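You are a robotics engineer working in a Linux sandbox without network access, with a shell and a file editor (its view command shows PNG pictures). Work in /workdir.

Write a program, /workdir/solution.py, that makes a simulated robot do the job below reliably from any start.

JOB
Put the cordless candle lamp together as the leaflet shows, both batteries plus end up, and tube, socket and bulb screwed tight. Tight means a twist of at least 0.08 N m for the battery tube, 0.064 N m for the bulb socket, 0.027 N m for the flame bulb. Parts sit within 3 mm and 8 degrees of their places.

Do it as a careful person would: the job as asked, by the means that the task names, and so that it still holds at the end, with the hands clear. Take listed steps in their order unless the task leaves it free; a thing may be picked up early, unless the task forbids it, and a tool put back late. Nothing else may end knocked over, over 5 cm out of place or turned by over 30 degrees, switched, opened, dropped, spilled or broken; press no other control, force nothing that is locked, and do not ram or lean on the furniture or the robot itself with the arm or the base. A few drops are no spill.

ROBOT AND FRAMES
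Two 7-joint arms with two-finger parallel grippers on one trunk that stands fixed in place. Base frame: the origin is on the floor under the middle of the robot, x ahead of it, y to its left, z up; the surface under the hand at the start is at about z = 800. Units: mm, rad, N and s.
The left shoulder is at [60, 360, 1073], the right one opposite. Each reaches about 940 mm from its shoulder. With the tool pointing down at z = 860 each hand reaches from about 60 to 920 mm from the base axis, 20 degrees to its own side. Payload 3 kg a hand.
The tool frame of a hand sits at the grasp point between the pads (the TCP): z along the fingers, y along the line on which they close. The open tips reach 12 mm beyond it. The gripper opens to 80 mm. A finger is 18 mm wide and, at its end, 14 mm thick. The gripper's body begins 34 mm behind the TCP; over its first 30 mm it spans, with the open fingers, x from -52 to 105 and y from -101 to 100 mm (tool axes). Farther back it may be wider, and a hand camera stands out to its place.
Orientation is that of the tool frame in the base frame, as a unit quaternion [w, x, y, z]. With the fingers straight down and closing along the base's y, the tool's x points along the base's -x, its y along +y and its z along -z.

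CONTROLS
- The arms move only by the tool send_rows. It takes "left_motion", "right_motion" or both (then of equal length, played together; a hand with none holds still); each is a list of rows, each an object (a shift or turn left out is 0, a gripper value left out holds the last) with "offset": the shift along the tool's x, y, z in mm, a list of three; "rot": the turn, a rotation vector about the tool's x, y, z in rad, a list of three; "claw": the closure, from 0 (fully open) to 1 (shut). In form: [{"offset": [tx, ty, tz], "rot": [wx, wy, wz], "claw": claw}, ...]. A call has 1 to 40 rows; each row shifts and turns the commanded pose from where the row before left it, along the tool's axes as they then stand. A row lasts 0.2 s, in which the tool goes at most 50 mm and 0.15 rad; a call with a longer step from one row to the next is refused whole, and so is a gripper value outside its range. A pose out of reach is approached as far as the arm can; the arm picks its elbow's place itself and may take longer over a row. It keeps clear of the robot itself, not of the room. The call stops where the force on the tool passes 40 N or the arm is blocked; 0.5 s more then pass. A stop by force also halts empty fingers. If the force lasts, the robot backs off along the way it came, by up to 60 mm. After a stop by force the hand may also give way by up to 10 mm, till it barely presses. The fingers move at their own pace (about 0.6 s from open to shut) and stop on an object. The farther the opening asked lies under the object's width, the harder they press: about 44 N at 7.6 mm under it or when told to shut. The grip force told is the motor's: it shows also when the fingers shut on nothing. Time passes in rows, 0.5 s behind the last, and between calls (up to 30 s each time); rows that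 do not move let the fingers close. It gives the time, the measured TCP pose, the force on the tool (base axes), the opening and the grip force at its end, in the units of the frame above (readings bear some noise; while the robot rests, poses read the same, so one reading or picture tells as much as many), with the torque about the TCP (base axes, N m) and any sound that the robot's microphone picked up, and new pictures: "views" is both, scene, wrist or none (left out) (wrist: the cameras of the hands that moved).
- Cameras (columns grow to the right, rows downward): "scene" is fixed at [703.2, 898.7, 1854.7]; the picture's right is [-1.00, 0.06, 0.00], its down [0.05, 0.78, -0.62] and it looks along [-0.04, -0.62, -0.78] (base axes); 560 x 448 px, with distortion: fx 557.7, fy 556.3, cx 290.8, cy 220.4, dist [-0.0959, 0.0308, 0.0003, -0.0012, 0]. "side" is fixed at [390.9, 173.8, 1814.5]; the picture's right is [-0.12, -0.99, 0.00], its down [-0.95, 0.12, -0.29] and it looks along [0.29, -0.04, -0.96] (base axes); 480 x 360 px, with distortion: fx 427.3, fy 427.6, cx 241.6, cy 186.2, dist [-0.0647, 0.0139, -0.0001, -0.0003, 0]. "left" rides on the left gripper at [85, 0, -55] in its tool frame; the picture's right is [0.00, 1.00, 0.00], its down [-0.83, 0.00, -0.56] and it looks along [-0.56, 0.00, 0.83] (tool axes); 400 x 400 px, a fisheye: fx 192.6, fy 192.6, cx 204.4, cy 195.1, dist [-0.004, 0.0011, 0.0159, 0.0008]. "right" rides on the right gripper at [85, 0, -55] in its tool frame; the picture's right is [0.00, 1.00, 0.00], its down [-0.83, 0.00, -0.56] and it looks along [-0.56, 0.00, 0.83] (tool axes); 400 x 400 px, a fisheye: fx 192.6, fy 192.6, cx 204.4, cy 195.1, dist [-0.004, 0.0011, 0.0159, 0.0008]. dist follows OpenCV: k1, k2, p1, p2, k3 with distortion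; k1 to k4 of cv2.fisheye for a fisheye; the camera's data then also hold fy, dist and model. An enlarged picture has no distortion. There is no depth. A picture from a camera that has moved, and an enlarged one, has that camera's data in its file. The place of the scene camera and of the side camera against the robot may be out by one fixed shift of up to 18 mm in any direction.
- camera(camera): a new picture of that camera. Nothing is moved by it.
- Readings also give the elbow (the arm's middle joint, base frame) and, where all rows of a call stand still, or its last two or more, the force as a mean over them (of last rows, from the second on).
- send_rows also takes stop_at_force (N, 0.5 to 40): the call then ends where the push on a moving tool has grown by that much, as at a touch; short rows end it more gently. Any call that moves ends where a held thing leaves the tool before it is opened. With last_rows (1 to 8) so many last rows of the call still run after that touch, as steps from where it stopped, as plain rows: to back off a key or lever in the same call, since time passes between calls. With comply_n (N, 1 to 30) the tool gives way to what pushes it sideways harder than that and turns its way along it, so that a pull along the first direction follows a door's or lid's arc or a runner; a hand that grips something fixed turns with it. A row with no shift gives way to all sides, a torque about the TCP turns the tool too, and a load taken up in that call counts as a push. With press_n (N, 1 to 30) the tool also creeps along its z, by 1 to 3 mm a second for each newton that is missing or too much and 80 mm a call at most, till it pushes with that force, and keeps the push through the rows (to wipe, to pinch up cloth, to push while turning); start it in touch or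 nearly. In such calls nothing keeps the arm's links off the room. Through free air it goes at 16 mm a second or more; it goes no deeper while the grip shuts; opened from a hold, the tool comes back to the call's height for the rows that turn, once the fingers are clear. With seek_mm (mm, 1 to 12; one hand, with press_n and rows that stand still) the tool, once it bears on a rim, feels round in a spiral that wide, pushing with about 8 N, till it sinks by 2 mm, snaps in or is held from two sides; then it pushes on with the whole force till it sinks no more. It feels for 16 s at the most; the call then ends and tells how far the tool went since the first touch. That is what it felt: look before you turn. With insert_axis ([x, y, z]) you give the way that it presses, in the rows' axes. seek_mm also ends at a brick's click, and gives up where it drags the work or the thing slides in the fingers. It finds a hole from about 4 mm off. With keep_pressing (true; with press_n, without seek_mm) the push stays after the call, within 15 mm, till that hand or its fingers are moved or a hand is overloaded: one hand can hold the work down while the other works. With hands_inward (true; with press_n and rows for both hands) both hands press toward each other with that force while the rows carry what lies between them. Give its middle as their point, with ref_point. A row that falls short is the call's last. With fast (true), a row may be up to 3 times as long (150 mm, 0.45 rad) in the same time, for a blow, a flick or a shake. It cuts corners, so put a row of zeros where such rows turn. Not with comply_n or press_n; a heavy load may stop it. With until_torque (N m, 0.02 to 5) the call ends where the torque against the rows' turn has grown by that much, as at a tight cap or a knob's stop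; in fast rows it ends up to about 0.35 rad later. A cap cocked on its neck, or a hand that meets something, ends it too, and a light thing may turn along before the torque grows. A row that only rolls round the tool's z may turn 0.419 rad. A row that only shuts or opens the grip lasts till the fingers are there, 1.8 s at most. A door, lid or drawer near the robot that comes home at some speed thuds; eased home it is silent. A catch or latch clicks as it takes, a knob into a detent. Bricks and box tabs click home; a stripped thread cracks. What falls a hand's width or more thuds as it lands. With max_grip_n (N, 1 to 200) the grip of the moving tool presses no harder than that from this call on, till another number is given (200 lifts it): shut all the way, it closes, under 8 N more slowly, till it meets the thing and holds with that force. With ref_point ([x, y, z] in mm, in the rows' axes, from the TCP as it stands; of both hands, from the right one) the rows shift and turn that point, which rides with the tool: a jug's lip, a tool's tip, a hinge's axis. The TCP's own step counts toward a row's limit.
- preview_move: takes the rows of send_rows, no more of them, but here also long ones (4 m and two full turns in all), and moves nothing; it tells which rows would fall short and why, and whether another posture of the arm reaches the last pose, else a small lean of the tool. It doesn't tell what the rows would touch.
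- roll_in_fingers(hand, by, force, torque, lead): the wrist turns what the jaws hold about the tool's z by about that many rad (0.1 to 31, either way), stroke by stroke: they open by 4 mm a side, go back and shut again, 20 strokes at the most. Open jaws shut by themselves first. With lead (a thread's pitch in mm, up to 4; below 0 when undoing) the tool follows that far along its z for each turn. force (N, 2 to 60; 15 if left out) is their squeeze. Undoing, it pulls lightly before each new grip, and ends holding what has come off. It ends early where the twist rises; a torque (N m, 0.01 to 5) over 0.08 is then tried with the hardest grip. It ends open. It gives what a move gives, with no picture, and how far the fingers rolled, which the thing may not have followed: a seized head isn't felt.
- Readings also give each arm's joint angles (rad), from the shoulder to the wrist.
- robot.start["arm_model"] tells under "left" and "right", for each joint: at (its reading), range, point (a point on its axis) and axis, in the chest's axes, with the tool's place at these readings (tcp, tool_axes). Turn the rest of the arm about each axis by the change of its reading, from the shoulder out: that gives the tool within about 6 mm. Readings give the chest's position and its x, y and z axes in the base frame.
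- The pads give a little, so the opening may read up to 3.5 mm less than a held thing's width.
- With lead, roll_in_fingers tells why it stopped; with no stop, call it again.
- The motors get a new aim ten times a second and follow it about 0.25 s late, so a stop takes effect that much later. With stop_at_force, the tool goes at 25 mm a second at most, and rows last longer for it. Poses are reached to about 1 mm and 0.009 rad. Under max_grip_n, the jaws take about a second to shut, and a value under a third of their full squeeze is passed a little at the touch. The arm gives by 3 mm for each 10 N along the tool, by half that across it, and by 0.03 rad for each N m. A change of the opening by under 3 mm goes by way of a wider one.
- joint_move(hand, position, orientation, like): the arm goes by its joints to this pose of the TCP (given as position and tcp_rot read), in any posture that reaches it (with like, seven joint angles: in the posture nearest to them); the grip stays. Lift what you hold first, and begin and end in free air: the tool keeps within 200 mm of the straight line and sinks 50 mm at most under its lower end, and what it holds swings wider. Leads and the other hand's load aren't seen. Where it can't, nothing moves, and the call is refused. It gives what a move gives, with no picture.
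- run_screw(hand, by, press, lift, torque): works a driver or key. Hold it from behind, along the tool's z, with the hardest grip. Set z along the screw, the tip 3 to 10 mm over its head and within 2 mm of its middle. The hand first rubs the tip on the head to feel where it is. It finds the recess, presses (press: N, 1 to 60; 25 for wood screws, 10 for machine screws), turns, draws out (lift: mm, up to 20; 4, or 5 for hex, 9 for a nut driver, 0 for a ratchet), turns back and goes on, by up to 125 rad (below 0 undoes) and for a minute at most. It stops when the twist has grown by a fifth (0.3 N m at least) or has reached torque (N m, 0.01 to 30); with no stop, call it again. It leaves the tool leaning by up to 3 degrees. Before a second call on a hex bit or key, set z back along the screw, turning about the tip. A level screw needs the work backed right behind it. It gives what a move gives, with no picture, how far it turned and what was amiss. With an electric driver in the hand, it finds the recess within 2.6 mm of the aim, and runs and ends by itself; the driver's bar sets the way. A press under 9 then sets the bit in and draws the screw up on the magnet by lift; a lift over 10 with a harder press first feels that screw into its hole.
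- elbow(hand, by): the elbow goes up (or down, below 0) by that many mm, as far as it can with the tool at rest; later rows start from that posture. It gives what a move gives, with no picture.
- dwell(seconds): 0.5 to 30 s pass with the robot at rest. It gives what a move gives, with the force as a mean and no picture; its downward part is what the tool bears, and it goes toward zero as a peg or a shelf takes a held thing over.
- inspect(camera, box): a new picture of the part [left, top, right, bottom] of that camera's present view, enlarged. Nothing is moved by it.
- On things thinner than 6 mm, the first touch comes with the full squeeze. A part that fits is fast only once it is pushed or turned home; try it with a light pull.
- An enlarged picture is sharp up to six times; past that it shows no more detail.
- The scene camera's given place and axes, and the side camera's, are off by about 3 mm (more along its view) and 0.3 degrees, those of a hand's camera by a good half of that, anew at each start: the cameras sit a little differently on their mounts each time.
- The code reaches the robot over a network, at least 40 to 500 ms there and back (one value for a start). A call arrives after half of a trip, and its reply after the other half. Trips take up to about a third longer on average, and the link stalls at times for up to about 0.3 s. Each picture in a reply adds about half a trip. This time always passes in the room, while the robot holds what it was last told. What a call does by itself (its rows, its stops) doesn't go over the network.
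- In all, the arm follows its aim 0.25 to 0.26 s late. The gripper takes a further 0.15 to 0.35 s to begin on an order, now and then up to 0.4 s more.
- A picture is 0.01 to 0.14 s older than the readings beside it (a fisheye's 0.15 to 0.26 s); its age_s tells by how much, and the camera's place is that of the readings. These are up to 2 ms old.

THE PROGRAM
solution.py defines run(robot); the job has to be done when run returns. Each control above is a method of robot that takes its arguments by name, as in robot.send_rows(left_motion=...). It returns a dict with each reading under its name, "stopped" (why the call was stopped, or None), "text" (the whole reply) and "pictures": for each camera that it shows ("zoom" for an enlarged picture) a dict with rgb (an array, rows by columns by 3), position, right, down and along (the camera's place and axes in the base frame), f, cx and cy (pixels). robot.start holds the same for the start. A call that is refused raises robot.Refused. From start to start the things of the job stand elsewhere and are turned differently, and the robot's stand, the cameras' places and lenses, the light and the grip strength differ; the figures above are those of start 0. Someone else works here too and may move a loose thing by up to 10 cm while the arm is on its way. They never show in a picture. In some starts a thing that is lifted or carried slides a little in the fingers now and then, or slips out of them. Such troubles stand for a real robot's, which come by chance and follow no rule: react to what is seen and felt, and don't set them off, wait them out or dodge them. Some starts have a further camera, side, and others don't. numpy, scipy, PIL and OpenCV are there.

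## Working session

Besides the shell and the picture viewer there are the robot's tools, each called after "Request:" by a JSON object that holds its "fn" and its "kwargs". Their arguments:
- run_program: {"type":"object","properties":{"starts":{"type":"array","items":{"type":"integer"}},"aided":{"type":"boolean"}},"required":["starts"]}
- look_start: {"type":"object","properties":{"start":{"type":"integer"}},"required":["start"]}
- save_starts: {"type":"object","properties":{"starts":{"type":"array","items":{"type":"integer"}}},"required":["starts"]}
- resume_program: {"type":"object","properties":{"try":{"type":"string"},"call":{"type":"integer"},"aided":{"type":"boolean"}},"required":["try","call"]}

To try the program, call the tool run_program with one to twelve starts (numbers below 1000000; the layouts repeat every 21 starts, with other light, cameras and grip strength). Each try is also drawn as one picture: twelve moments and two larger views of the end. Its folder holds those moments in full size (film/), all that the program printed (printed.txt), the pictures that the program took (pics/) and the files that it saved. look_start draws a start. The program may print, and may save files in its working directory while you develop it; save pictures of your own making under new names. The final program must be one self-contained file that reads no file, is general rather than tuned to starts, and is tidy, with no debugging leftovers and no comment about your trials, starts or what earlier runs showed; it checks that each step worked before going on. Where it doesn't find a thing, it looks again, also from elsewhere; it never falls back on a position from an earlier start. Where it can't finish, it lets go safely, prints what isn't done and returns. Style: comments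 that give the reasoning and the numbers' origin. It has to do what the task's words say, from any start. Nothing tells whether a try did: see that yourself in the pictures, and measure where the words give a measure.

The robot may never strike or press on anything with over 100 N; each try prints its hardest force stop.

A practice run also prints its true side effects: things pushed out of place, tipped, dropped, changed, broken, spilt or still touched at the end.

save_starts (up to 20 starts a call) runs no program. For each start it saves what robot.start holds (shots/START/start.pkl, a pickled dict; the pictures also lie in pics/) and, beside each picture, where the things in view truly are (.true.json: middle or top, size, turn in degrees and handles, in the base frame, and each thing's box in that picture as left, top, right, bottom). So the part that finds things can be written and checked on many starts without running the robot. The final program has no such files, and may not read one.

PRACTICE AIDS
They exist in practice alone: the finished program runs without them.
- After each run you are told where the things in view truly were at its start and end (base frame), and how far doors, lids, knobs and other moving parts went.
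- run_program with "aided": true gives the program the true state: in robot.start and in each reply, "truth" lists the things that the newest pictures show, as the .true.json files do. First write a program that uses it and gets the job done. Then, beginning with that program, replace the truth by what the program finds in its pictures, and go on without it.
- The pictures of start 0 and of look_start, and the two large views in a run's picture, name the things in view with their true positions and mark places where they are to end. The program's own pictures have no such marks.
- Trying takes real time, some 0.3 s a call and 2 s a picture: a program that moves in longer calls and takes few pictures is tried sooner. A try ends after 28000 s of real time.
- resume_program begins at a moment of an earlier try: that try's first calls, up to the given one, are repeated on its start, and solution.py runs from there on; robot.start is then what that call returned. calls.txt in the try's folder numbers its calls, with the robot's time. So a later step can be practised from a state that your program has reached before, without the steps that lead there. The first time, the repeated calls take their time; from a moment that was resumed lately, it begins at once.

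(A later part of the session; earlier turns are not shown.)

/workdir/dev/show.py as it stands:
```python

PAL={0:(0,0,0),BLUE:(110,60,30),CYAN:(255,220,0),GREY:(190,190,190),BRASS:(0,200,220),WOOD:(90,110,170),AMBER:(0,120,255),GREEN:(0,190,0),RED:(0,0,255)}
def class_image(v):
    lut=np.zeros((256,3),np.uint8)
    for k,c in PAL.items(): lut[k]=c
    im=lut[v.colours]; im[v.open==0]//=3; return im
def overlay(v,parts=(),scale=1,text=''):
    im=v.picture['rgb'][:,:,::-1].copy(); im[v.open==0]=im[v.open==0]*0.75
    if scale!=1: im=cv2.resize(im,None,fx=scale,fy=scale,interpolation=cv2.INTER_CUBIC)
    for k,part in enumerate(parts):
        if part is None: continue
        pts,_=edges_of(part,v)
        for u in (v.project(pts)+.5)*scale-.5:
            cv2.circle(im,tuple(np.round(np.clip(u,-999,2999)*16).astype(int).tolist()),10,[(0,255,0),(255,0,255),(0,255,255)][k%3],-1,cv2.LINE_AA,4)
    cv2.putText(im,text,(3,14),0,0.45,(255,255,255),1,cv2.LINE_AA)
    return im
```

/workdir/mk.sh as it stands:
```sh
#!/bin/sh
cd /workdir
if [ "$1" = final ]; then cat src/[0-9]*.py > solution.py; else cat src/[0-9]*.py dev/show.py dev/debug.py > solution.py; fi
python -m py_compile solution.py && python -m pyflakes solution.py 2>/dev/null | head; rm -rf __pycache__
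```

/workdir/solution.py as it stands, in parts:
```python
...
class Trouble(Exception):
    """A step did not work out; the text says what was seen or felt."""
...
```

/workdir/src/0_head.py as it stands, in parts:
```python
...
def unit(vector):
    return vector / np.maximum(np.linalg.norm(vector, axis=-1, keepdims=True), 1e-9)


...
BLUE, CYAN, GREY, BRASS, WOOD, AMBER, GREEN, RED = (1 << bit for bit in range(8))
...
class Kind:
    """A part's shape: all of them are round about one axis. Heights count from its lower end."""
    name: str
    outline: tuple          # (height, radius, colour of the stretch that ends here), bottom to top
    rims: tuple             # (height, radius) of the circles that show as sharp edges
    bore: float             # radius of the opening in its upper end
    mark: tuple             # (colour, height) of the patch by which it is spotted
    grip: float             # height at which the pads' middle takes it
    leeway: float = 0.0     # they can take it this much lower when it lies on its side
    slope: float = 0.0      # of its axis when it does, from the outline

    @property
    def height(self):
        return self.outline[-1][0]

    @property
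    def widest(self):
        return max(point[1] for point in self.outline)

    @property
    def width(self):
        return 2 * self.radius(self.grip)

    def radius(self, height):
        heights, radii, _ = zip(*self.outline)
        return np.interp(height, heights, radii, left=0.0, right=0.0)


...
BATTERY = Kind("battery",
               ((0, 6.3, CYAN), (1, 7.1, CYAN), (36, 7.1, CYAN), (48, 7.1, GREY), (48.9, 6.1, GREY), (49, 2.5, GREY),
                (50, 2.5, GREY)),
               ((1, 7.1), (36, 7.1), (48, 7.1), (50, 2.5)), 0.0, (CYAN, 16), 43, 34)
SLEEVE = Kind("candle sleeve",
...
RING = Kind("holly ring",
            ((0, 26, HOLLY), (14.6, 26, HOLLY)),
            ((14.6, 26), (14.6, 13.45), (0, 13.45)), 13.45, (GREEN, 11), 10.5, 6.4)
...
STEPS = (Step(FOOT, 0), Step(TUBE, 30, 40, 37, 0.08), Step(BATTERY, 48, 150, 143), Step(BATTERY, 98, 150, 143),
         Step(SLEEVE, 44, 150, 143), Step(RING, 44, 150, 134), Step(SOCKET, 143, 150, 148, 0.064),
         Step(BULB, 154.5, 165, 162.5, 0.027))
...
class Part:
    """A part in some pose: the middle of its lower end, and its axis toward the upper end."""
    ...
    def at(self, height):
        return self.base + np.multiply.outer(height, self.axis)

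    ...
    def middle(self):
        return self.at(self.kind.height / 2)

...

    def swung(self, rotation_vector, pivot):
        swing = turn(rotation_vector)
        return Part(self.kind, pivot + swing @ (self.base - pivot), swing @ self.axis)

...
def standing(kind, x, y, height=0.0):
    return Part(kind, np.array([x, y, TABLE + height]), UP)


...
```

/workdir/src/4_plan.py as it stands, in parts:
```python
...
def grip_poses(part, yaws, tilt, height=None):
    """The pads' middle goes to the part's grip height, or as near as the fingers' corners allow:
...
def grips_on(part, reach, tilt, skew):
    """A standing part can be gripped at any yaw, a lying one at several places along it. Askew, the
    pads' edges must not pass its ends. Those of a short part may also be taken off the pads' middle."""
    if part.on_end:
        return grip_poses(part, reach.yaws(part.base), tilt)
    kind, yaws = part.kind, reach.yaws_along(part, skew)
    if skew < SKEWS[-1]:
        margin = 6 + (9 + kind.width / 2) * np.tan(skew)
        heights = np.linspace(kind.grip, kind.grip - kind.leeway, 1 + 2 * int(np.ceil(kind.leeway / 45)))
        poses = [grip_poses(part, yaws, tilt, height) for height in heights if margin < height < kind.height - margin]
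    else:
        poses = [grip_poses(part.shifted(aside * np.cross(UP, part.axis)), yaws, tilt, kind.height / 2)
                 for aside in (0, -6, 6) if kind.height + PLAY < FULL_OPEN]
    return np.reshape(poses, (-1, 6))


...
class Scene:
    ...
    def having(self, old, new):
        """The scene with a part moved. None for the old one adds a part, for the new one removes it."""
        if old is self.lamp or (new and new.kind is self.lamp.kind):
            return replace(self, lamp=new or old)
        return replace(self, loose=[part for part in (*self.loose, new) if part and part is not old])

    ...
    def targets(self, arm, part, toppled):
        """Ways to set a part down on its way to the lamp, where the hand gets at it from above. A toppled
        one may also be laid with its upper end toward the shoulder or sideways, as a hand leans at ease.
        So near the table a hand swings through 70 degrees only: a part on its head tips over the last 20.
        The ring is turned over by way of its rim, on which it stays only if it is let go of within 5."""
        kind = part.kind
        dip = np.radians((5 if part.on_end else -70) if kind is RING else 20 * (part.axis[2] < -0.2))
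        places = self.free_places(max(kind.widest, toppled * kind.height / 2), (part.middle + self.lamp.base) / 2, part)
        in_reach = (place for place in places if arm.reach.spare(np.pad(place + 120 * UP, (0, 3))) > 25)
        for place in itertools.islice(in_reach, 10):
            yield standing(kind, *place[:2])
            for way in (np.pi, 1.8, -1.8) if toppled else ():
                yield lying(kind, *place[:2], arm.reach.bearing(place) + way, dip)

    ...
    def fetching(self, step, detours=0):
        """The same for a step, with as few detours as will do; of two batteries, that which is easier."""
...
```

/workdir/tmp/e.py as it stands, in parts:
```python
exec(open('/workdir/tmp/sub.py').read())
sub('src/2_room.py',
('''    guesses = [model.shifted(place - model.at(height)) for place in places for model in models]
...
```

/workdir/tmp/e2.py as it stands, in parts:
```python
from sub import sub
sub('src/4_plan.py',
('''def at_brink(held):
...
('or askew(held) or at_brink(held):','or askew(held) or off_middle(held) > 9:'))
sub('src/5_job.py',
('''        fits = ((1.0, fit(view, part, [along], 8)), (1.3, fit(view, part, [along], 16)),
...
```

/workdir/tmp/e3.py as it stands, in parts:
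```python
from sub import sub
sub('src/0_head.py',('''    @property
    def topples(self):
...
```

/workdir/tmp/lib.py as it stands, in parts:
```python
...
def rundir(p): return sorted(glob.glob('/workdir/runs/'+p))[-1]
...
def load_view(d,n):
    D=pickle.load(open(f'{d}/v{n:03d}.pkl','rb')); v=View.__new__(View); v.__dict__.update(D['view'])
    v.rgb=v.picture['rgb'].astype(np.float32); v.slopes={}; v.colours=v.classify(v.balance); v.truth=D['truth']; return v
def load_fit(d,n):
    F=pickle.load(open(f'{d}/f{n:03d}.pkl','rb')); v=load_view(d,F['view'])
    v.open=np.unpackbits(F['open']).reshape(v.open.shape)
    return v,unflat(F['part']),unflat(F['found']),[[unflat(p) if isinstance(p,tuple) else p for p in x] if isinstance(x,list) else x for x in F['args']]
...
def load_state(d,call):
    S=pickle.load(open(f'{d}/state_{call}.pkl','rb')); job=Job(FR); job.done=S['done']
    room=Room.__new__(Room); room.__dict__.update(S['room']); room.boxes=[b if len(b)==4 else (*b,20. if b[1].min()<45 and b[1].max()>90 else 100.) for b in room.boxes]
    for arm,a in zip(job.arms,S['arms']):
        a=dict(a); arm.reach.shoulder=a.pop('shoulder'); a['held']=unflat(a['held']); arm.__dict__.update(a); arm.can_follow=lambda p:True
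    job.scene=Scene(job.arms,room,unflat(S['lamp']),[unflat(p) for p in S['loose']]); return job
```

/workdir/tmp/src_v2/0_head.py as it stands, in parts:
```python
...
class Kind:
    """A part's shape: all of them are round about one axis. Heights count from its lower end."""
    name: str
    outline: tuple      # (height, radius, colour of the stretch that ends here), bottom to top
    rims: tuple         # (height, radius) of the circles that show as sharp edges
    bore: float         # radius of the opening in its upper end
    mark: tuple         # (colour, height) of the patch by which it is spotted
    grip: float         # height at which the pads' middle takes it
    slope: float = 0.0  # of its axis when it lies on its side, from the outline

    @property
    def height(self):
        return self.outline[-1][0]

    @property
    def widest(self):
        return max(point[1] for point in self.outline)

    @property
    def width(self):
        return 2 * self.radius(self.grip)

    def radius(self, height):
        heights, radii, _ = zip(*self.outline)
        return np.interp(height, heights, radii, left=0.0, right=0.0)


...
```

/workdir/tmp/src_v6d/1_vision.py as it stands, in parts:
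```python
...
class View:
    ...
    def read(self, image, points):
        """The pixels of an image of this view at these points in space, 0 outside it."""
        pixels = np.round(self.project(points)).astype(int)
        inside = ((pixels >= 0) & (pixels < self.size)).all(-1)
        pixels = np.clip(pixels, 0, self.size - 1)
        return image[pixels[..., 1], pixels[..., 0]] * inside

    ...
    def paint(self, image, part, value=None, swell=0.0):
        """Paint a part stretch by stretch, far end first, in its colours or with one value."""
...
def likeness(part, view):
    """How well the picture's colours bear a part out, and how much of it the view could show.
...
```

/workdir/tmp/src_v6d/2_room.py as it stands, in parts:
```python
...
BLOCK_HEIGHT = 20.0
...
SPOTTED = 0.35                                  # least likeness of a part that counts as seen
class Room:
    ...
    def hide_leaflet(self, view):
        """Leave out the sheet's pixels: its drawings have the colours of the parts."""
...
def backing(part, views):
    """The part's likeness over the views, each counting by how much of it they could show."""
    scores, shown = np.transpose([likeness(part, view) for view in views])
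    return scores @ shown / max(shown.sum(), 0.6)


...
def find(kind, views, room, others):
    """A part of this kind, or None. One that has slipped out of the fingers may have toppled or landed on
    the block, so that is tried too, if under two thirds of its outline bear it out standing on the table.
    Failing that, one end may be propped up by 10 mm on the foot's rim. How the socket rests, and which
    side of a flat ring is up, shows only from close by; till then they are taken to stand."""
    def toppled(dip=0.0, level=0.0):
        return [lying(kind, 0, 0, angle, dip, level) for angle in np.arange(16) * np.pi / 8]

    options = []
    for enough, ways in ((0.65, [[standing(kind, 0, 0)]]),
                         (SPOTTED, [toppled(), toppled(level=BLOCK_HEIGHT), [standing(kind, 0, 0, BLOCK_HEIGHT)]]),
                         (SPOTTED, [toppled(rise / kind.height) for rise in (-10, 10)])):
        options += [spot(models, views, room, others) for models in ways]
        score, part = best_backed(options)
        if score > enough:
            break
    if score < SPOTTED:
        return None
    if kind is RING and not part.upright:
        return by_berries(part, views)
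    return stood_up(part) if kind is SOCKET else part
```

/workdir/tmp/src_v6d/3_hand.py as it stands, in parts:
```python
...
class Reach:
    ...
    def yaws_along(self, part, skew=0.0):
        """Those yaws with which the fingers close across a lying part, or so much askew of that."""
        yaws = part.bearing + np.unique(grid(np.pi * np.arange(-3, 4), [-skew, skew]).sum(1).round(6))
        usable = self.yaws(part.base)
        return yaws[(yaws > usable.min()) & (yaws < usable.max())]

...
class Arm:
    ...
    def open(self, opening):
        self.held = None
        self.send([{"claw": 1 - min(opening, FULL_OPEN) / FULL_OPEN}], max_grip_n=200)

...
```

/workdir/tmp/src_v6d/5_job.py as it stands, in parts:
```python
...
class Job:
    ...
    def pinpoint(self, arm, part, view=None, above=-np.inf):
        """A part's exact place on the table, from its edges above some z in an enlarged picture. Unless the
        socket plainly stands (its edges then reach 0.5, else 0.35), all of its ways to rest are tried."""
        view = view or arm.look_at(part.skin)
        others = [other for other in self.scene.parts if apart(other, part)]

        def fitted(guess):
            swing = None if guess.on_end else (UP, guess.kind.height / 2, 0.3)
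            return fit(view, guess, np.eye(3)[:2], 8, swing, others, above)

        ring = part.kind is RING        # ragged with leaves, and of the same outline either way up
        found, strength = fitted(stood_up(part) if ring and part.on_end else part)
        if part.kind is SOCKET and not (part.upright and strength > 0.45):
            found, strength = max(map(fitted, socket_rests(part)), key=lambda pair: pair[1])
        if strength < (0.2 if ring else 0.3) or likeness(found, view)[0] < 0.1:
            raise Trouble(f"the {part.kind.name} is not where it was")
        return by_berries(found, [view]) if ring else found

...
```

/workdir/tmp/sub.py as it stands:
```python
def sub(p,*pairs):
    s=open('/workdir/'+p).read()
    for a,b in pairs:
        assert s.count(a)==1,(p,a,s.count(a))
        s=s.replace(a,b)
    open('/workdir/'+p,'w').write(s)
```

```bash
cd /workdir && for s in 170 172 173 174; do echo == $s; awk '/SABOTAGE sweep/{print substr($0,1,80); n=0; on=1; next} on&&/max_grip_n.: 30/{match($0,/ w [0-9.]+/); print "     shut" substr($0,RSTART,RLENGTH)} on&&/(> insert|> set_down|trouble)/{print "     " substr($0,11,90); if($0~/trouble/)on=0; g=1} on&&g&&/ fit/{print "     " substr($0,11,150); on=0; g=0}' runs/055_start$s/log.txt; done; sed -n '/^12[6-9]\|^13[0-9]\|^14[0-9]\|^15[01]/p' runs/055_start172/log.txt | grep -v spot | sed 's/ j .* sw [-0-9.]*//' | cut -c1-190 | tail -22
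```

```text
== 170
 91   155 SABOTAGE sweep battery 30 local [  1.2 -22.1   8.8]
     shut w 12.5
     > insert right battery
     #11 v25 fit1 battery moved [ 0.  0. -1.] s=0.69 like=0.43/0.77 err [-0.  -0.1 -0.1] tilt 0/1 local [-20.8  -0.   17.8] -69.9
== 172
126   216 SABOTAGE sweep battery 90 local [ -6.  -11.    6.1]
     shut w 49.2
     > set_down right battery
     #12 v35 fit2s battery moved [-0.  -0.1  0. ] s=0.45 like=0.49/1.00 err [0.2 0.1 0.1] tilt 90/90 local [-4.5 25.4 34.7] 0.0
142   260 SABOTAGE sweep battery 90 local [ -6.  -11.    6.1]
     shut w 49.2
     > set_down right battery
     ! trouble in set_down the battery left the fingers
173   321 SABOTAGE sweep battery 90 local [  3.7 -11.   10.5]
     #14 v47 fit2s battery moved [ 2.5 -1.   0. ] s=0.50 like=0.58/1.00 err [-0.4  0.   0.1] tilt 90/90 local [ -3.5 -37.   35.9] 0.0
== 173
 90   176 SABOTAGE sweep battery 30 local [ -3.9 -22.1   9. ]
     shut w 13.1
     > insert right battery
     #11 v25 fit1 battery moved [ 0.  -0.  -3.6] s=0.64 like=0.17/0.77 err [-0.7 -0.1 -1.1] tilt 0/0 local [16.9 -0.  27. ] 50.2
141   276 SABOTAGE sweep battery 90 local [  6.  -11.    6.1]
     shut w 49.5
     > set_down right battery
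     #20 v40 fit2s battery moved [-0.2  0.   0. ] s=0.52 like=0.64/1.00 err [-0.3 -0.2  0.1] tilt 90/90 local [  6.1 -25.6  33.5] 0.0
157   328 SABOTAGE sweep battery 90 local [ 6.  11.   6.1]
     shut w 49.2
     > set_down right battery
     #22 v43 fit2s battery moved [1.  0.4 0. ] s=0.54 like=0.60/1.00 err [0.5 0.9 0.1] tilt 90/90 local [  8.3 -25.6  33.1] 0.0
== 174
105   185 SABOTAGE sweep battery 90 local [  5.1 -11.    8.6]
     shut w 49.0
     > set_down right battery
     #17 v29 fit2s battery moved [3.3 0.3 0. ] s=0.50 like=0.53/1.00 err [ 0.1 -0.3  0.1] tilt 90/90 local [ 0.6 25.  33.3] 0.0
121   239 SABOTAGE sweep battery 0 local [ 1.  28.9  8.8]
     shut w 12.8
     > insert right battery
     #19 v32 fit1 battery moved [ 0.   0.  -1.1] s=0.62 like=0.26/0.77 err [ 0.2 -0.2 -0.9] tilt 0/1 local [-22.8  -0.   17.6] -69.9
170   319 SABOTAGE sweep battery 30 local [ 0.1 23.1  7.7]
     shut w 12.8
     > set_down right battery
     #28 v47 fit2s battery moved [ 1.8 -4.1  0. ] s=0.37 like=0.13/1.00 err [-5.2 10.2  0.1] tilt 90/90 local [25.6  0.  37.8] 80.0
135   245   . r n=1 {'max_grip_n': 30.0} [ 559.  -299.   815.3] F [-1.2  0.6  0.1] Tz 0.02 w 49.2 
135   245 > set_down right battery
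137   251   . r n=29  [ 798.  -281.7  845. ] F [-0.7  0.8  0.2] Tz 0.01 w 49.2 
138   253   . r n=4  [ 796.7 -280.3  830.4] F [-0.2  0.6 -0.7] Tz 0.01 w 49.2 
139   257   . r n=25 {'stop_at_force': 4.0} [ 797.  -279.1  815.1] F [0.4 0.  0.7] Tz -0.01 w 49.2 ["stopped in row 18 (right hand): the force on the tool changed by as much as was asked; th
140   258   . r n=1 {'max_grip_n': 200} [ 797.  -279.1  815.1] F [ 0.3 -0.4 -0.2] Tz -0.03 w 69.3 
141   260   . r n=5  [ 797.5 -279.3  842. ] F [-0.1  0.4 -0.2] Tz 0.04 w 69.3 
142   260 #12 v35 fit2s battery moved [-0.  -0.1  0. ] s=0.45 like=0.49/1.00 err [0.2 0.1 0.1] tilt 90/90 local [-4.5 25.4 34.7] 0.0
142   260 SABOTAGE sweep battery 90 local [ -6.  -11.    6.1]
142   260 > pick_up right battery cost 535 [806.8, -291.5, 813.2, 0.0, 0.0, 3.02] -> ('battery', array([ 810.2, -304.6,  807.1]), array([-0.3,  0.9,  0. ]))
144   281   . r n=34 {'views': 'wrist'} [ 806.7 -292.1  986.3] F [-0.5  0.1 -0.6] Tz -0.03 w 79.9 
145   284   . r n=9  [ 806.6 -291.5  841.3] F [ 0.7  0.1 -0.1] Tz 0.03 w 79.9 
146   284 #13 v37 fit2s battery moved [-0.1 -0.1  0. ] s=0.42 like=0.68/1.00 err [ 0.  -0.   0.1] tilt 90/90 local [ -5.8 -36.2  34.4] 0.0
147   285   . r n=4  [ 805.2 -291.7  830.8] F [-0.5 -0.9  0.1] Tz 0.00 w 79.9 
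148   288   . r n=10 {'stop_at_force': 4.0} [ 806.7 -292.   813.1] F [-0.1 -0.6  0.3] Tz -0.01 w 79.9 
149   290   . r n=1 {'max_grip_n': 30.0} [ 806.3 -292.1  813. ] F [ 0.  -0.3 -0.1] Tz 0.01 w 49.2 
149   290 > set_down right battery
151   292   . r n=38  [ 807.6 -293.1  987.5] F [-1.2 -0.1 -0.5] Tz 0.02 w 0.0 ['heard: thud', 'stopped in row 10 (right hand): the held thing left the tool; the commanded pose is now the mea
151   292 ! trouble in set_down the battery left the fingers
151   292 ! trouble in fetch the battery left the fingers
151   292 ! trouble in add the battery left the fingers
151   292 > survey
```

```bash
cd /workdir && sed -n '/^def likeness/,/^def patches/p' src/1_vision.py | head -60; grep -n "^def \|^class " src/1_vision.py; sed -n '/^def by_berries/,$p' src/1_vision.py | head -30; cat > tmp/t_flip.py <<'E'
exec(open('/workdir/tmp/lib.py').read())
import re
out=[]
for d in sorted(glob.glob('/workdir/runs/0[45]*')):
    if not os.path.exists(d+'/log.txt') or int(d.split('/')[-1][:3])<47: continue
    for l in open(d+'/log.txt'):
        m=re.search(r'#(\d+) v\d+ fit2s? battery moved .*like=[-\d.]+/1.00.* tilt (\d+)/(\d+)',l)
        if m and os.path.exists(f'{d}/f{int(m[1]):03d}.pkl'):
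            try: v,part,found,args=load_fit(d,int(m[1]))
            except FileNotFoundError: continue
            if found.middle[2]>860: continue
            fl=Part(BATTERY,found.at(50.0),-found.axis)
            a,b=likeness(found,v)[0],likeness(fl,v)[0]
            out.append((round(a-b,2),round(a,2),d[-12:],m[1],m[2],m[3]))
out.sort(); print(len(out)); [print(*o) for o in out[:10]]; print(out[len(out)//2])
d=rundir('055_start170'); v,part,found,args=load_fit(d,19); cv2.imwrite('/workdir/tmp/a.png',np.hstack([cv2.resize(x.picture['rgb'][...,::-1],(330,330)) for x in (v,load_view(d,40),load_view(d,42))]))
E
python3 tmp/t_flip.py
```

```text
def likeness(part, view):
    """How well the picture's colours bear a part out, and how much of it the view could show.

    The first is the share of its outline that has the right colour (a geometric mean, so that
    each of its colours has to be there), less the share of a 3 mm band around it that has the
    part's mark too: a patch of something larger is not the part.
    """
    ends = [part.circle(height, part.kind.widest + 3, 8) for height in (0, part.kind.height)]
    corners = view.project(np.vstack(ends))
    low, high = np.clip([corners.min(0) - 2, corners.max(0) + 3], 0, view.size).astype(int)
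    shown = view.read(view.open, part.skin).mean()
    if shown < 0.15 or (high - low).min() < 3:
        return 0.0, 0.0
    window = np.s_[low[1]:high[1], low[0]:high[0]]
    canvas = np.zeros_like(view.open)
    view.paint(canvas, part)
    expected, colours, seen = canvas[window], view.colours[window], view.open[window] > 0
    width = 2 * int(np.clip(3 / view.pixel_size(part.middle), 2, 12)) + 1
    band = (cv2.dilate(expected, np.ones((width, width), np.uint8)) > 0) & (expected == 0) & seen
    hits, weights = [0.01], [1e-9]
    for colour in set(np.unique(expected[seen])) - {0, ANY}:
        patch = colours[(expected == colour) & seen]
        hits.append(max(np.mean(patch & colour > 0), 0.01))
        weights.append(np.sqrt(len(patch)))
    spill = np.mean(colours[band] == part.kind.mark[0]) if band.any() else 0.0
    return np.exp(np.average(np.log(hits), weights=weights)) - spill, shown


def patches(view, colour, z):
21:def hue_chart():
37:def table_colour(picture):
46:class View:
153:def edges_of(part, view, others=()):
185:def align(view, edges, reach, finest=0.2, doubt=0.003):
209:def fit(view, part, shifts, reach, swing=None, others=(), above=-np.inf):
229:def explained(view, part):
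239:def sliding(points, directions):
243:def cap_strength(view, battery):
251:def by_berries(ring, views):
263:def find_mount_error(view):
278:def likeness(part, view):
306:def patches(view, colour, z):
def by_berries(ring, views):
    """The ring, turned over if the views show that its berries are at the other end. They cover an
    eighth of their side; the other side is bare. Views from about edge on have no say."""
    vote = 0.0
    for view in views:
        facing = unit(view.eye - ring.middle) @ ring.axis
        side = np.vstack([ring.circle(RING.height * (facing > 0), radius, 90) for radius in (17, 19, 21, 23)])
        if abs(facing) > 0.3 and view.read(view.open, side).mean() > 0.5:
            vote += facing * (view.read(view.colours == RED, side).mean() - 0.04)
    return ring if vote >= 0 else Part(RING, ring.at(RING.height), -ring.axis)


def find_mount_error(view):
    """How far the camera sits from its nominal place, from the pads of the fully open hand.

    The lines are the pad's sharp borders in the tool frame, as the mean of many cameras has them.
    """
    lines = np.array([[(8.3, 50.1, -4.5), (8.3, 50.1, 6)], [(8.3, 41.5, 9.9), (8.3, 48.5, 9.9)],
                      [(7, 48.4, -6), (-7, 48.4, -6)], [(-8.3, 41.5, -6), (-8.3, 47, -6)],
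                      [(-8.3, 40, -5), (-8.3, 40, -1)]])
    lines = np.vstack([lines, lines * (1, -1, 1)]) @ view.tool_rotation.T
    points = view.tool_position + np.linspace(lines[:, 0], lines[:, 1], 8).reshape(-1, 3)
    directions = np.tile(unit(lines[:, 1] - lines[:, 0]), (8, 1))
    axes = view.tool_rotation.T
    return align(view, lambda error: (points - error @ axes, directions, -sliding(points, axes)), (6, 6, 6), 0.1, 0.0)


def likeness(part, view):
    """How well the picture's colours bear a part out, and how much of it the view could show.

158
-0.2 0.51 055_start170 19 0 180
0.0 0.01 049_start242 22 90 90
0.03 0.06 054_start311 26 90 90
0.21 0.13 055_start174 28 90 90
0.22 0.27 049_start242 25 90 90
0.24 0.29 051_start265 21 90 90
0.3 0.51 050_start250 32 90 90
0.35 0.4 055_start173 23 90 90
0.35 0.52 051_start265 52 90 90
0.37 0.52 051_start265 53 90 90
(np.float64(0.86), np.float64(0.9), '047_start221', '12', '0', '0')
```

View /workdir/tmp/a.png

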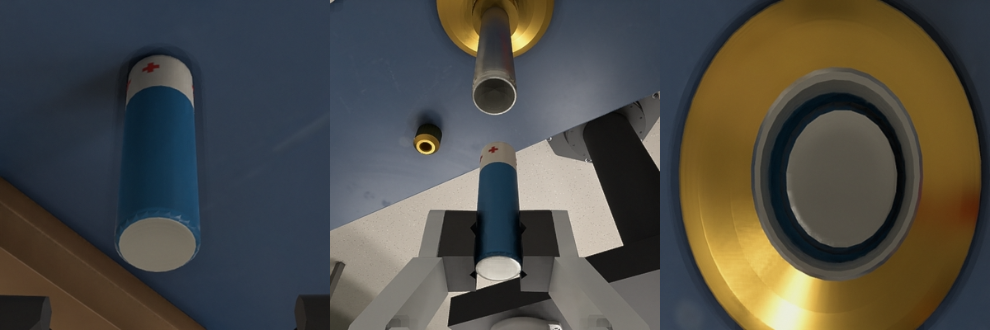

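```bash
cd /workdir && sed -n '/    def paint/,/    def hide/p' src/1_vision.py; sed -n '/^def edges_of/,/^def align/p;/^def cap_strength/,/^def by_b/p' src/1_vision.py
```

```text
    def paint(self, image, part, value=None, swell=0.0):
        """Paint a part stretch by stretch, far end first, in its colours or with one value."""
        outline = part.kind.outline
        eye_height = (self.eye - part.base) @ part.axis
        stretches = sorted(zip(outline, outline[1:]), key=lambda ends: -abs(ends[0][0] + ends[1][0] - 2 * eye_height))
        for low, high in stretches:
            ends = np.vstack([part.circle(height, radius + swell) for height, radius, _ in (low, high)])
            self.fill(image, ends, high[2] if value is None else value)
        if value is None and part.kind.bore and not 0 < eye_height < part.kind.height:
            self.fill(image, part.circle(np.clip(eye_height, 0, part.kind.height), part.kind.bore), ANY)

    def past_hand(self, opening):
        """The mask of the pixels that show the room, not the hand or the lens's black rim."""
        mask = np.ones(self.rgb.shape[:2], np.uint8)
        palm = [(22, 22, y, y + 20, -35, -35) for y in range(-110, 110, 20)]
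        for box in [*finger_boxes(opening), *palm]:
            corners = grid(box[:2], box[2:4], box[4:])
            if box in palm:
                corners = np.vstack([corners, corners + (0, 0, -45)])
            self.fill(mask, self.tool_position + corners @ self.tool_rotation.T, 0)
        if self.lens is not None:
            mask[cv2.blur(self.rgb.max(2), (3, 3)) < 8] = 0
        return cv2.erode(mask, np.ones((3, 3), np.uint8))

    def hide(self, parts):
def edges_of(part, view, others=()):
    """Points and directions of the rims and flanks that the view sees of a part."""
    points, directions = [], []
    to_eye = view.eye - part.base
    eye_height, sides = to_eye @ part.axis, part.sides(to_eye)
    eye_distance = max(np.linalg.norm(view.eye - part.at(eye_height)), 1e-3)
    for height, radius in part.kind.rims:
        angles = np.linspace(0, 2 * np.pi, int(np.clip(4 * radius, 16, 90)), endpoint=False)
        points.append(part.at(height) + radius * spokes(angles, sides))
        directions.append(spokes(angles + np.pi / 2, sides))
    # The line of sight grazes each stretch at some angle round the axis. Between the stretches the
    # contour runs round the part, which is all there is of it when the bulb is seen end on.
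    levels, radii, _ = np.transpose(part.kind.outline)
    slopes = np.diff(radii) / np.diff(levels)
    grazing = np.arccos(np.clip((radii[1:] + slopes * (eye_height - levels[1:])) / eye_distance, -1, 1))
    for n, side in itertools.product(range(len(slopes)), (-1, 1)):
        heights, spoke = np.arange(levels[n] + 1, levels[n + 1], 2.0), spokes(side * grazing[n], sides)
        if np.sin(grazing[n]) > 0.3:
            points.append(part.at(heights) + np.outer(part.kind.radius(heights), spoke))
            directions.append(np.tile(unit(part.axis + slopes[n] * spoke), (len(heights), 1)))
        if n and part.kind is BULB:
            angles = side * np.arange(*np.sort(grazing[n - 1:n + 1]), 1.5 / radii[n])[1:]
            points.append(part.at(levels[n]) + radii[n] * spokes(angles, sides))
            directions.append(spokes(angles + np.pi / 2, sides))
    points, directions = np.vstack(points), np.vstack(directions)
    sight_lines = points + np.multiply.outer(np.geomspace(0.7, 150, 70), unit(view.eye - points))
    seen = view.read(view.open, points) > 0
    for body in (part, *others):
        seen &= ~body.blocks(sight_lines).any(0)
    return points[seen], directions[seen]


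def align(view, edges, reach, finest=0.2, doubt=0.003):
def cap_strength(view, battery):
    """How clearly the rim and the nub of a battery's plus end show; it has 1 mm of play in the tube."""
    angles = np.arange(24) * np.pi / 12
    points = np.vstack([battery.at(height) + radius * heading(angles) for height, radius in battery.kind.rims[-2:]])
    along = np.tile(heading(angles + np.pi / 2), (2, 1))
    return align(view, lambda shift: (points + shift, along, sliding(points, np.eye(3))), (1.5, 1.5, 2))[1]


def by_berries(ring, views):
```

```bash
cd /workdir && python3 - <<'E'
exec(open('/workdir/tmp/sub.py').read())
sub('src/0_head.py',
('''               ((0, 6.3, CYAN), (1, 7.1, CYAN), (36, 7.1, CYAN), (48, 7.1, GREY), (48.9, 6.1, GREY), (49, 2.5, GREY),
                (50, 2.5, GREY)),
''','''               ((0, 6.3, GREY), (0.1, 6.3, GREY), (1, 7.1, CYAN), (36, 7.1, CYAN), (48, 7.1, GREY), (48.9, 6.1, GREY),
                (49, 2.5, GREY), (50, 2.5, GREY)),
'''),
('''    def swung(self, rotation_vector, pivot):
''','''    def flipped(self):
        return Part(self.kind, self.at(self.kind.height), -self.axis)

    def swung(self, rotation_vector, pivot):
'''))
sub('src/1_vision.py',('Part(RING, ring.at(RING.height), -ring.axis)','ring.flipped()'))
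sub('src/2_room.py',
('''    options = []
    for enough, ways in ((0.65, [[standing(kind, 0, 0)]]),
                         (SPOTTED, [toppled(), toppled(level=BLOCK_HEIGHT), [standing(kind, 0, 0, BLOCK_HEIGHT)]]),
''','''    fallen = [toppled(), toppled(level=BLOCK_HEIGHT), [standing(kind, 0, 0, BLOCK_HEIGHT)]]
    if kind is BATTERY:     # it can come to stand on its plus end too
        fallen.append([standing(kind, 0, 0).flipped()])
    options = []
    for enough, ways in ((0.65, [[standing(kind, 0, 0)]]), (SPOTTED, fallen),
'''))
sub('src/4_plan.py',
('''    if part.on_end:
        return grip_poses(part, reach.yaws(part.base), tilt)
    kind, yaws = part.kind, reach.yaws_along(part, skew)
''','''    kind = part.kind
    if part.on_end:
        return grip_poses(part, reach.yaws(part.base), tilt, kind.grip if part.upright else kind.grip - kind.leeway)
    yaws = reach.yaws_along(part, skew)
'''))
sub('src/0_head.py',("# they can take it this much lower when it lies on its side","# they can take it this much lower when it is not upright"),
("# of its axis when it does, from the outline","# of its axis when it lies on its side, from the outline"))
sub('src/5_job.py',
('''        if strength < (0.2 if ring else 0.3) or''','''        if part.kind is BATTERY:        # once it is in the tube, it cannot be taken out and turned round
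            found = max(found, found.flipped(), key=lambda way: likeness(way, view)[0])
        if strength < (0.2 if ring else 0.3) or'''))
E
python3 tmp/t_flip.py; cat > tmp/t_inv.py <<'E'
exec(open('/workdir/tmp/lib.py').read())
d=rundir('055_start170'); job=load_state(d,142); sc=job.scene
views=[load_view(d,n) for n in range(30,38)]
for v in views: sc.room.hide_leaflet(v)
old=[p for p in sc.loose if p.kind is BATTERY][0]
p=find(BATTERY,views,sc.room,[q for q in sc.parts if q is not old]); print(p.base,p.axis,backing(p,views),backing(p.flipped(),views))
sc=sc.having(old,p); t=time.time(); c=sc.fetching(STEPS[3],2); print(c.cost,c.pose.round(2).tolist(),c.target.base,c.target.axis,time.time()-t)
E
python3 tmp/t_inv.py
```

```text
158
-0.38 0.51 055_start170 19 0 180
0.0 0.01 049_start242 22 90 90
0.02 0.06 054_start311 26 90 90
0.13 0.29 051_start265 21 90 90
0.14 0.05 055_start174 28 90 90
0.14 0.27 049_start242 25 90 90
0.21 0.47 055_start174 29 90 90
0.25 0.52 051_start265 52 90 90
0.25 0.52 051_start265 53 90 90
0.28 0.4 055_start173 23 90 90
(np.float64(0.48), np.float64(0.91), '048_start225', '17', '0', '0')
[ 651.4 -270.   850. ] [-0. -0. -1.] 0.6680715098099872 0.3364724259290181
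216.06045328282283 [649.15, -269.34, 842.93, -0.24, -0.84, -3.42] [663.8 288.8 823.1] [-0.4 -0.9 -0.3] 14.314650774002075
```

Request:
{"fn": "save_starts", "kwargs": {"starts": [170]}}

```text
shots/170: start.pkl, pics/000_scene.true.json, pics/000_right.true.json, pics/000_left.true.json, pics/000_side.true.json
```

```bash
cd /workdir && python3 - <<'E'
exec(open('/workdir/tmp/sub.py').read())
sub('src/5_job.py',
('''        if part.kind is BATTERY:        # once it is in the tube, it cannot be taken out and turned round
            found = max(found, found.flipped(), key=lambda way: likeness(way, view)[0])
        if strength < (0.2 if ring else 0.3) or likeness(found, view)[0] < 0.1:
            raise Trouble(f"the {part.kind.name} is not where it was")
''','''        score = likeness(found, view)[0]
        if strength < (0.2 if ring else 0.3) or score < 0.1:
            raise Trouble(f"the {part.kind.name} is not where it was")
        # The fingers cannot get a battery back out of the tube, so this is the time to be sure of its ends.
        if part.kind is BATTERY and score < likeness(found.flipped(), view)[0]:
            raise Trouble("the battery's plus end is not where it seemed to be")
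'''))
E
sed -i 's/^out.sort(); .*/out.sort(); print([o[:2] for o in out if o[4]=="0"][:6])/' tmp/t_flip.py; python3 tmp/t_flip.py | sed 's/np.float64//g'
./mk.sh; { echo "START=170; DONE=3; OFFERS=1; UNTIL=4"; cat dev/resume.py; } >> solution.py
```

```text
[((-0.38), (0.51)), ((0.43), (0.95)), ((0.44), (0.77)), ((0.44), (0.92)), ((0.44), (0.95)), ((0.44), (0.96))]
```

Request:
{"fn": "resume_program", "kwargs": {"try": "055_start170", "call": 124, "aided": true}}

```text
start 170: the program ran to its end; ended at 585 s after 155 calls; force stops 0; side effects: none; picture: runs/057_start170/film.png
truly, at the start (base frame, mm): weighted lamp foot middle [726.0, 51.0, 820.0], turned -175.0 degrees; battery middle [662.0, -234.0, 825.0], turned -30.0 degrees; battery middle [820.0, -227.0, 825.0], turned -5.0 degrees; candle sleeve middle [767.0, -52.0, 848.0], turned -21.0 degrees; holly ring middle [723.0, 359.0, 808.0], turned 109.0 degrees; battery tube middle [636.0, 73.0, 860.0], turned -145.0 degrees; bulb socket middle [647.0, 175.0, 811.0], turned 56.0 degrees; flame bulb middle [684.0, -64.0, 829.0], turned 52.0 degrees; drilled parts block middle [730.0, -200.0, 810.0], turned -90.0 degrees; leaflet middle [889.0, 320.0, 933.0], turned -90.0 degrees
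truly, at the end (base frame, mm): weighted lamp foot middle [727.0, 52.0, 820.0], turned -176.0 degrees; battery middle [728.0, 52.0, 923.0], turned -21.0 degrees; battery middle [727.0, 52.0, 873.0], turned -170.0 degrees; candle sleeve middle [767.0, -52.0, 848.0], turned -21.0 degrees; holly ring middle [723.0, 359.0, 808.0], turned 109.0 degrees; battery tube middle [727.0, 52.0, 890.0], turned -144.0 degrees; bulb socket middle [647.0, 175.0, 811.0], turned 56.0 degrees; flame bulb middle [684.0, -64.0, 829.0], turned 52.0 degrees
truly, parts that move: top wrapping sideboard drawer slides from 0 (shut) to 308 (open) mm: 0 at the start, 0 to 0 on the way, 0 at the end; right wrapping sideboard door turns from 0 (shut) to 108 (open) degrees: 0 at the start, 0 to 0 on the way, 0 at the end
Step 4, attempt 1: the battery's plus end is not where it seemed to be.
Step 4, attempt 2: the battery's plus end is not where it seemed to be.
Step 4, attempt 3: the battery's plus end is not where it seemed to be.
Step 4, attempt 4: the battery's plus end is not where it seemed to be.
done 4
robot time 585 s, calls 155, real 444 s
```

```bash
cd /workdir && cp tmp/final_v6.py solution.py; grep -v '^ *[0-9]* *[0-9]*   \. ' runs/057_start170/log.txt | grep -v 'spot \(candle\|flame\|holly\|bulb\|lamp\)\|0.00$\|> add\|> fetch\|trouble in \(add\|fetch\)\|fit1s\|> survey' | cut -c1-175
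```

```text
 18   247 spot battery in v1+7 0.35 [ 650.  -268.8  800. ] [0.0, 0.0, 1.0] err [-2.   1.2  0. ] tilt 0/180
 18   247 spot battery in v1+7 0.34 [ 652.2 -304.   807.1] [-0.03, 1.0, 0.0] err [ -0.6  -9.  -17.9] tilt 90/180
 18   247 spot battery in v1+7 0.68 [ 651. -270.  850.] [-0.0, -0.0, -1.0] err [-1. -0.  0.] tilt 180/180
 18   247 > pick_up left battery cost 216 [648.81, -269.4, 842.93, -0.24, -0.84, -3.42] -> ('battery', array([663.8, 288.8, 823.1]), array([-0.4, -0.9, -0.3]))
 22   278 #1 v10 fit2 battery moved [-0.3  0.3  0. ] s=0.61 like=0.34/1.00 err [-1.2  0.3  0. ] tilt 180/180 local [-20.5   0.2  18.8] 129.9
 22   278 ! trouble in pick_up the battery's plus end is not where it seemed to be
 43   311 spot battery in v11+7 0.38 [ 650.  -267.1  800. ] [0.0, 0.0, 1.0] err [-2.   2.9  0. ] tilt 0/180
 43   311 spot battery in v11+7 0.31 [ 651.4 -302.8  807.1] [0.0, 1.0, 0.0] err [ -0.6  -7.8 -17.9] tilt 90/180
 43   311 spot battery in v11+7 0.67 [ 651.1 -269.9  850. ] [-0.0, -0.0, -1.0] err [-0.9  0.1  0. ] tilt 180/180
 43   311 > pick_up left battery cost 218 [648.79, -270.07, 842.93, 0.06, -0.87, -3.07] -> ('battery', array([663.8, 288.8, 823.1]), array([-0.4, -0.9, -0.3]))
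 47   340 #2 v20 fit2 battery moved [-0.1 -0.3  0. ] s=0.64 like=0.36/1.00 err [-1.  -0.2  0. ] tilt 180/180 local [-19.2   0.1  18.5] 129.9
 47   340 ! trouble in pick_up the battery's plus end is not where it seemed to be
 68   372 spot battery in v21+7 0.35 [ 651.1 -274.5  800. ] [0.0, 0.0, 1.0] err [-0.9 -4.5  0. ] tilt 0/180
 68   372 spot battery in v21+7 0.16 [ 649.5 -255.2  807.1] [0.09, -1.0, 0.0] err [ -0.2 -10.1 -17.9] tilt 90/180
 68   372 spot battery in v21+7 0.37 [ 651.3 -272.2  850. ] [-0.0, -0.0, -1.0] err [-0.7 -2.2  0. ] tilt 180/180
 68   372 > pick_up left battery cost 232 [648.69, -271.96, 842.5, -0.11, -1.04, -3.25] -> ('battery', array([685.5, 515.5, 823.1]), array([-0. , -0.9, -0.3]))
 72   401 #3 v30 fit2 battery moved [2.1 2.4 0. ] s=0.62 like=0.32/1.00 err [1.4 0.2 0. ] tilt 180/180 local [-21.9  -4.1  15.6] 119.8
 72   401 ! trouble in pick_up the battery's plus end is not where it seemed to be
 94   435 spot battery in v31+7 0.48 [ 654.1 -270.8  800. ] [0.0, 0.0, 1.0] err [ 2.1 -0.8  0. ] tilt 0/180
 94   435 spot battery in v31+7 0.27 [ 659.9 -303.   807.1] [-0.27, 0.96, 0.0] err [  1.2  -8.9 -17.9] tilt 90/180
 94   435 spot battery in v31+7 0.69 [ 650.8 -270.5  850. ] [-0.0, -0.0, -1.0] err [-1.2 -0.5  0. ] tilt 180/180
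 94   435 > pick_up left battery cost 232 [648.23, -270.7, 842.5, 0.07, -1.04, -3.07] -> ('battery', array([685.5, 515.5, 823.1]), array([-0. , -0.9, -0.3]))
 98   464 #4 v40 fit2 battery moved [2.9 0.5 0. ] s=0.60 like=0.27/1.00 err [ 1.7 -0.   0. ] tilt 180/180 local [-20.9   0.3  18.6] 120.1
 98   464 ! trouble in pick_up the battery's plus end is not where it seemed to be
119   496 spot battery in v41+7 0.41 [ 651.  -270.7  800. ] [0.0, 0.0, 1.0] err [-1.  -0.7  0. ] tilt 0/180
119   496 spot battery in v41+7 0.30 [ 658.5 -305.4  807.1] [-0.21, 0.98, 0.0] err [  1.2 -10.9 -17.9] tilt 90/180
119   496 spot battery in v41+7 0.75 [ 650.9 -270.4  850. ] [-0.0, -0.0, -1.0] err [-1.1 -0.4  0. ] tilt 180/180
119   496 > pick_up left battery cost 248 [650.32, -268.98, 843.6, -0.48, -0.21, -1.16] -> ('battery', array([ 629.8, -129.2,  823.1]), array([ 0.4,  0.8, -0.3]))
123   522 #5 v50 fit2 battery moved [1.3 0.4 0. ] s=0.59 like=0.92/1.00 err [0.3 0.  0. ] tilt 180/180 local [10.8 -0.2 23.7] -150.0
126   527 > set_down left battery
133   544 #6 v51 fit2s battery moved [2.1 1.3 0. ] s=0.57 like=0.85/1.00 err [0.1 0.1 0.1] tilt 90/90 local [-36.7   1.6  33.4] -130.2
133   544 > pick_up left battery cost 60 [642.96, -105.1, 815.73, -0.31, 0.15, -2.02] -> None
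137   551 #7 v53 fit2s battery moved [-0.1 -0.2  0. ] s=0.55 like=0.75/1.00 err [ 0.  -0.1  0.1] tilt 90/90 local [-14.8  -0.5  43.4] -69.9
140   557 > insert left battery
143   564 #8 v54 fit1 battery moved [ 0.  -0.  -0.6] s=0.62 like=0.26/0.83 err [ 0.   0.  -0.4] tilt 0/0 local [-22.2  -0.   17.6] -69.9
143   564 #9 v54 fit1 battery moved [ 0.  -0.  -0.4] s=0.62 like=0.26/0.82 err [ 0.   0.  -0.3] tilt 0/0 local [-22.1  -0.   17.5] -69.9
143   564 #11 v54 fit2s battery moved [6.9 5.1 5.9] s=0.63 like=0.75/0.79 err [1.5 1.1 5.2] tilt 16/0 local [-13.1  -0.   23.4] -54.3
143   564 #12 v54 fit2 lamp moved [0.2 1.1 0. ] s=0.49 like=0.81/0.75 err [-0.1  0.1  0. ] tilt 0/0 local [-183.    -1.2   57. ] -70.0
149   574 > confirm battery left
152   578 #13 v55 fit2 lamp moved [2.1 0.  0. ] s=0.45 like=0.80/1.00 err [1.3 0.  0. ] tilt 0/0 local [ 87.2  -0.2 176.4] 0.1
153   578 #14 v56 cap [728.3  52.  899. ] 0.66 other level 0.31
153   578 > withdraw
155   585 END
```

```bash
cd /workdir && cat > tmp/t_flip2.py <<'E'
exec(open('/workdir/tmp/lib.py').read())
import re
out=[]
for d in sorted(glob.glob('/workdir/runs/0[345]*')):
    if not os.path.exists(d+'/log.txt'): continue
    for l in open(d+'/log.txt'):
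        m=re.search(r'#(\d+) v\d+ fit2s? battery moved .* s=([\d.]+) like=[-\d.]+/1.00.* tilt (\d+)/(\d+)',l)
        if m and os.path.exists(f'{d}/f{int(m[1]):03d}.pkl') and float(m[2])>0.3:
            try: v,part,found,args=load_fit(d,int(m[1]))
            except Exception: continue
            if found.middle[2]>860: continue
            a,b=likeness(found,v)[0],likeness(found.flipped(),v)[0]
            ang=np.degrees(np.arccos(unit(v.eye-found.middle)@found.axis))
            out.append((round(float(a-b),2),round(float(a),2),round(ang),d[-12:],m[1],m[3],m[4]))
out.sort(); print(len(out)); [print(*o) for o in out[:14]]
print(sorted((o[2],o[0],o[1]) for o in out if o[2]<28))
d=rundir('057_start170'); ims=[]
for n in (1,4):
    v,part,found,args=load_fit(d,n); c=np.zeros_like(v.open); v.paint(c,found)
    def col(c): return np.dstack([(c==CYAN)*255+(c==GREY)*160+(c==BLUE)*90,(c==CYAN)*200+(c==GREY)*160,(c==GREY)*160+(c>4)*255]).astype(np.uint8)
    ims+=[cv2.resize(x,(190,190)) for x in (v.picture['rgb'][...,::-1],col(v.colours),col(c))]
cv2.imwrite('/workdir/tmp/a.png',np.hstack(ims))
E
python3 tmp/t_flip2.py
```

```text
347
-0.38 0.51 39 055_start170 19 0 180
-0.34 0.27 176 057_start170 4 180 180
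-0.31 0.32 176 057_start170 3 180 180
-0.27 0.34 176 057_start170 1 180 180
-0.27 0.36 177 057_start170 2 180 180
0.05 0.08 30 041_start155 20 90 90
0.07 0.14 26 035_start141 17 90 90
0.12 0.17 25 046_start215 24 90 90
0.13 0.29 29 051_start265 21 90 90
0.14 0.05 124 055_start174 28 90 90
0.14 0.27 30 049_start242 25 90 90
0.18 0.25 29 045_start209 14 90 90
0.19 0.25 29 045_start205 20 90 90
0.21 0.47 30 055_start174 29 90 90
[(3, 0.57, 0.77), (4, 0.51, 0.71), (4, 0.59, 0.88), (4, 0.59, 0.9), (4, 0.6, 0.93), (4, 0.61, 0.94), (5, 0.49, 0.97), (5, 0.51, 0.87), (7, 0.45, 0.93), (8, 0.43, 0.95), (25, 0.12, 0.17), (26, 0.07, 0.14)]
```

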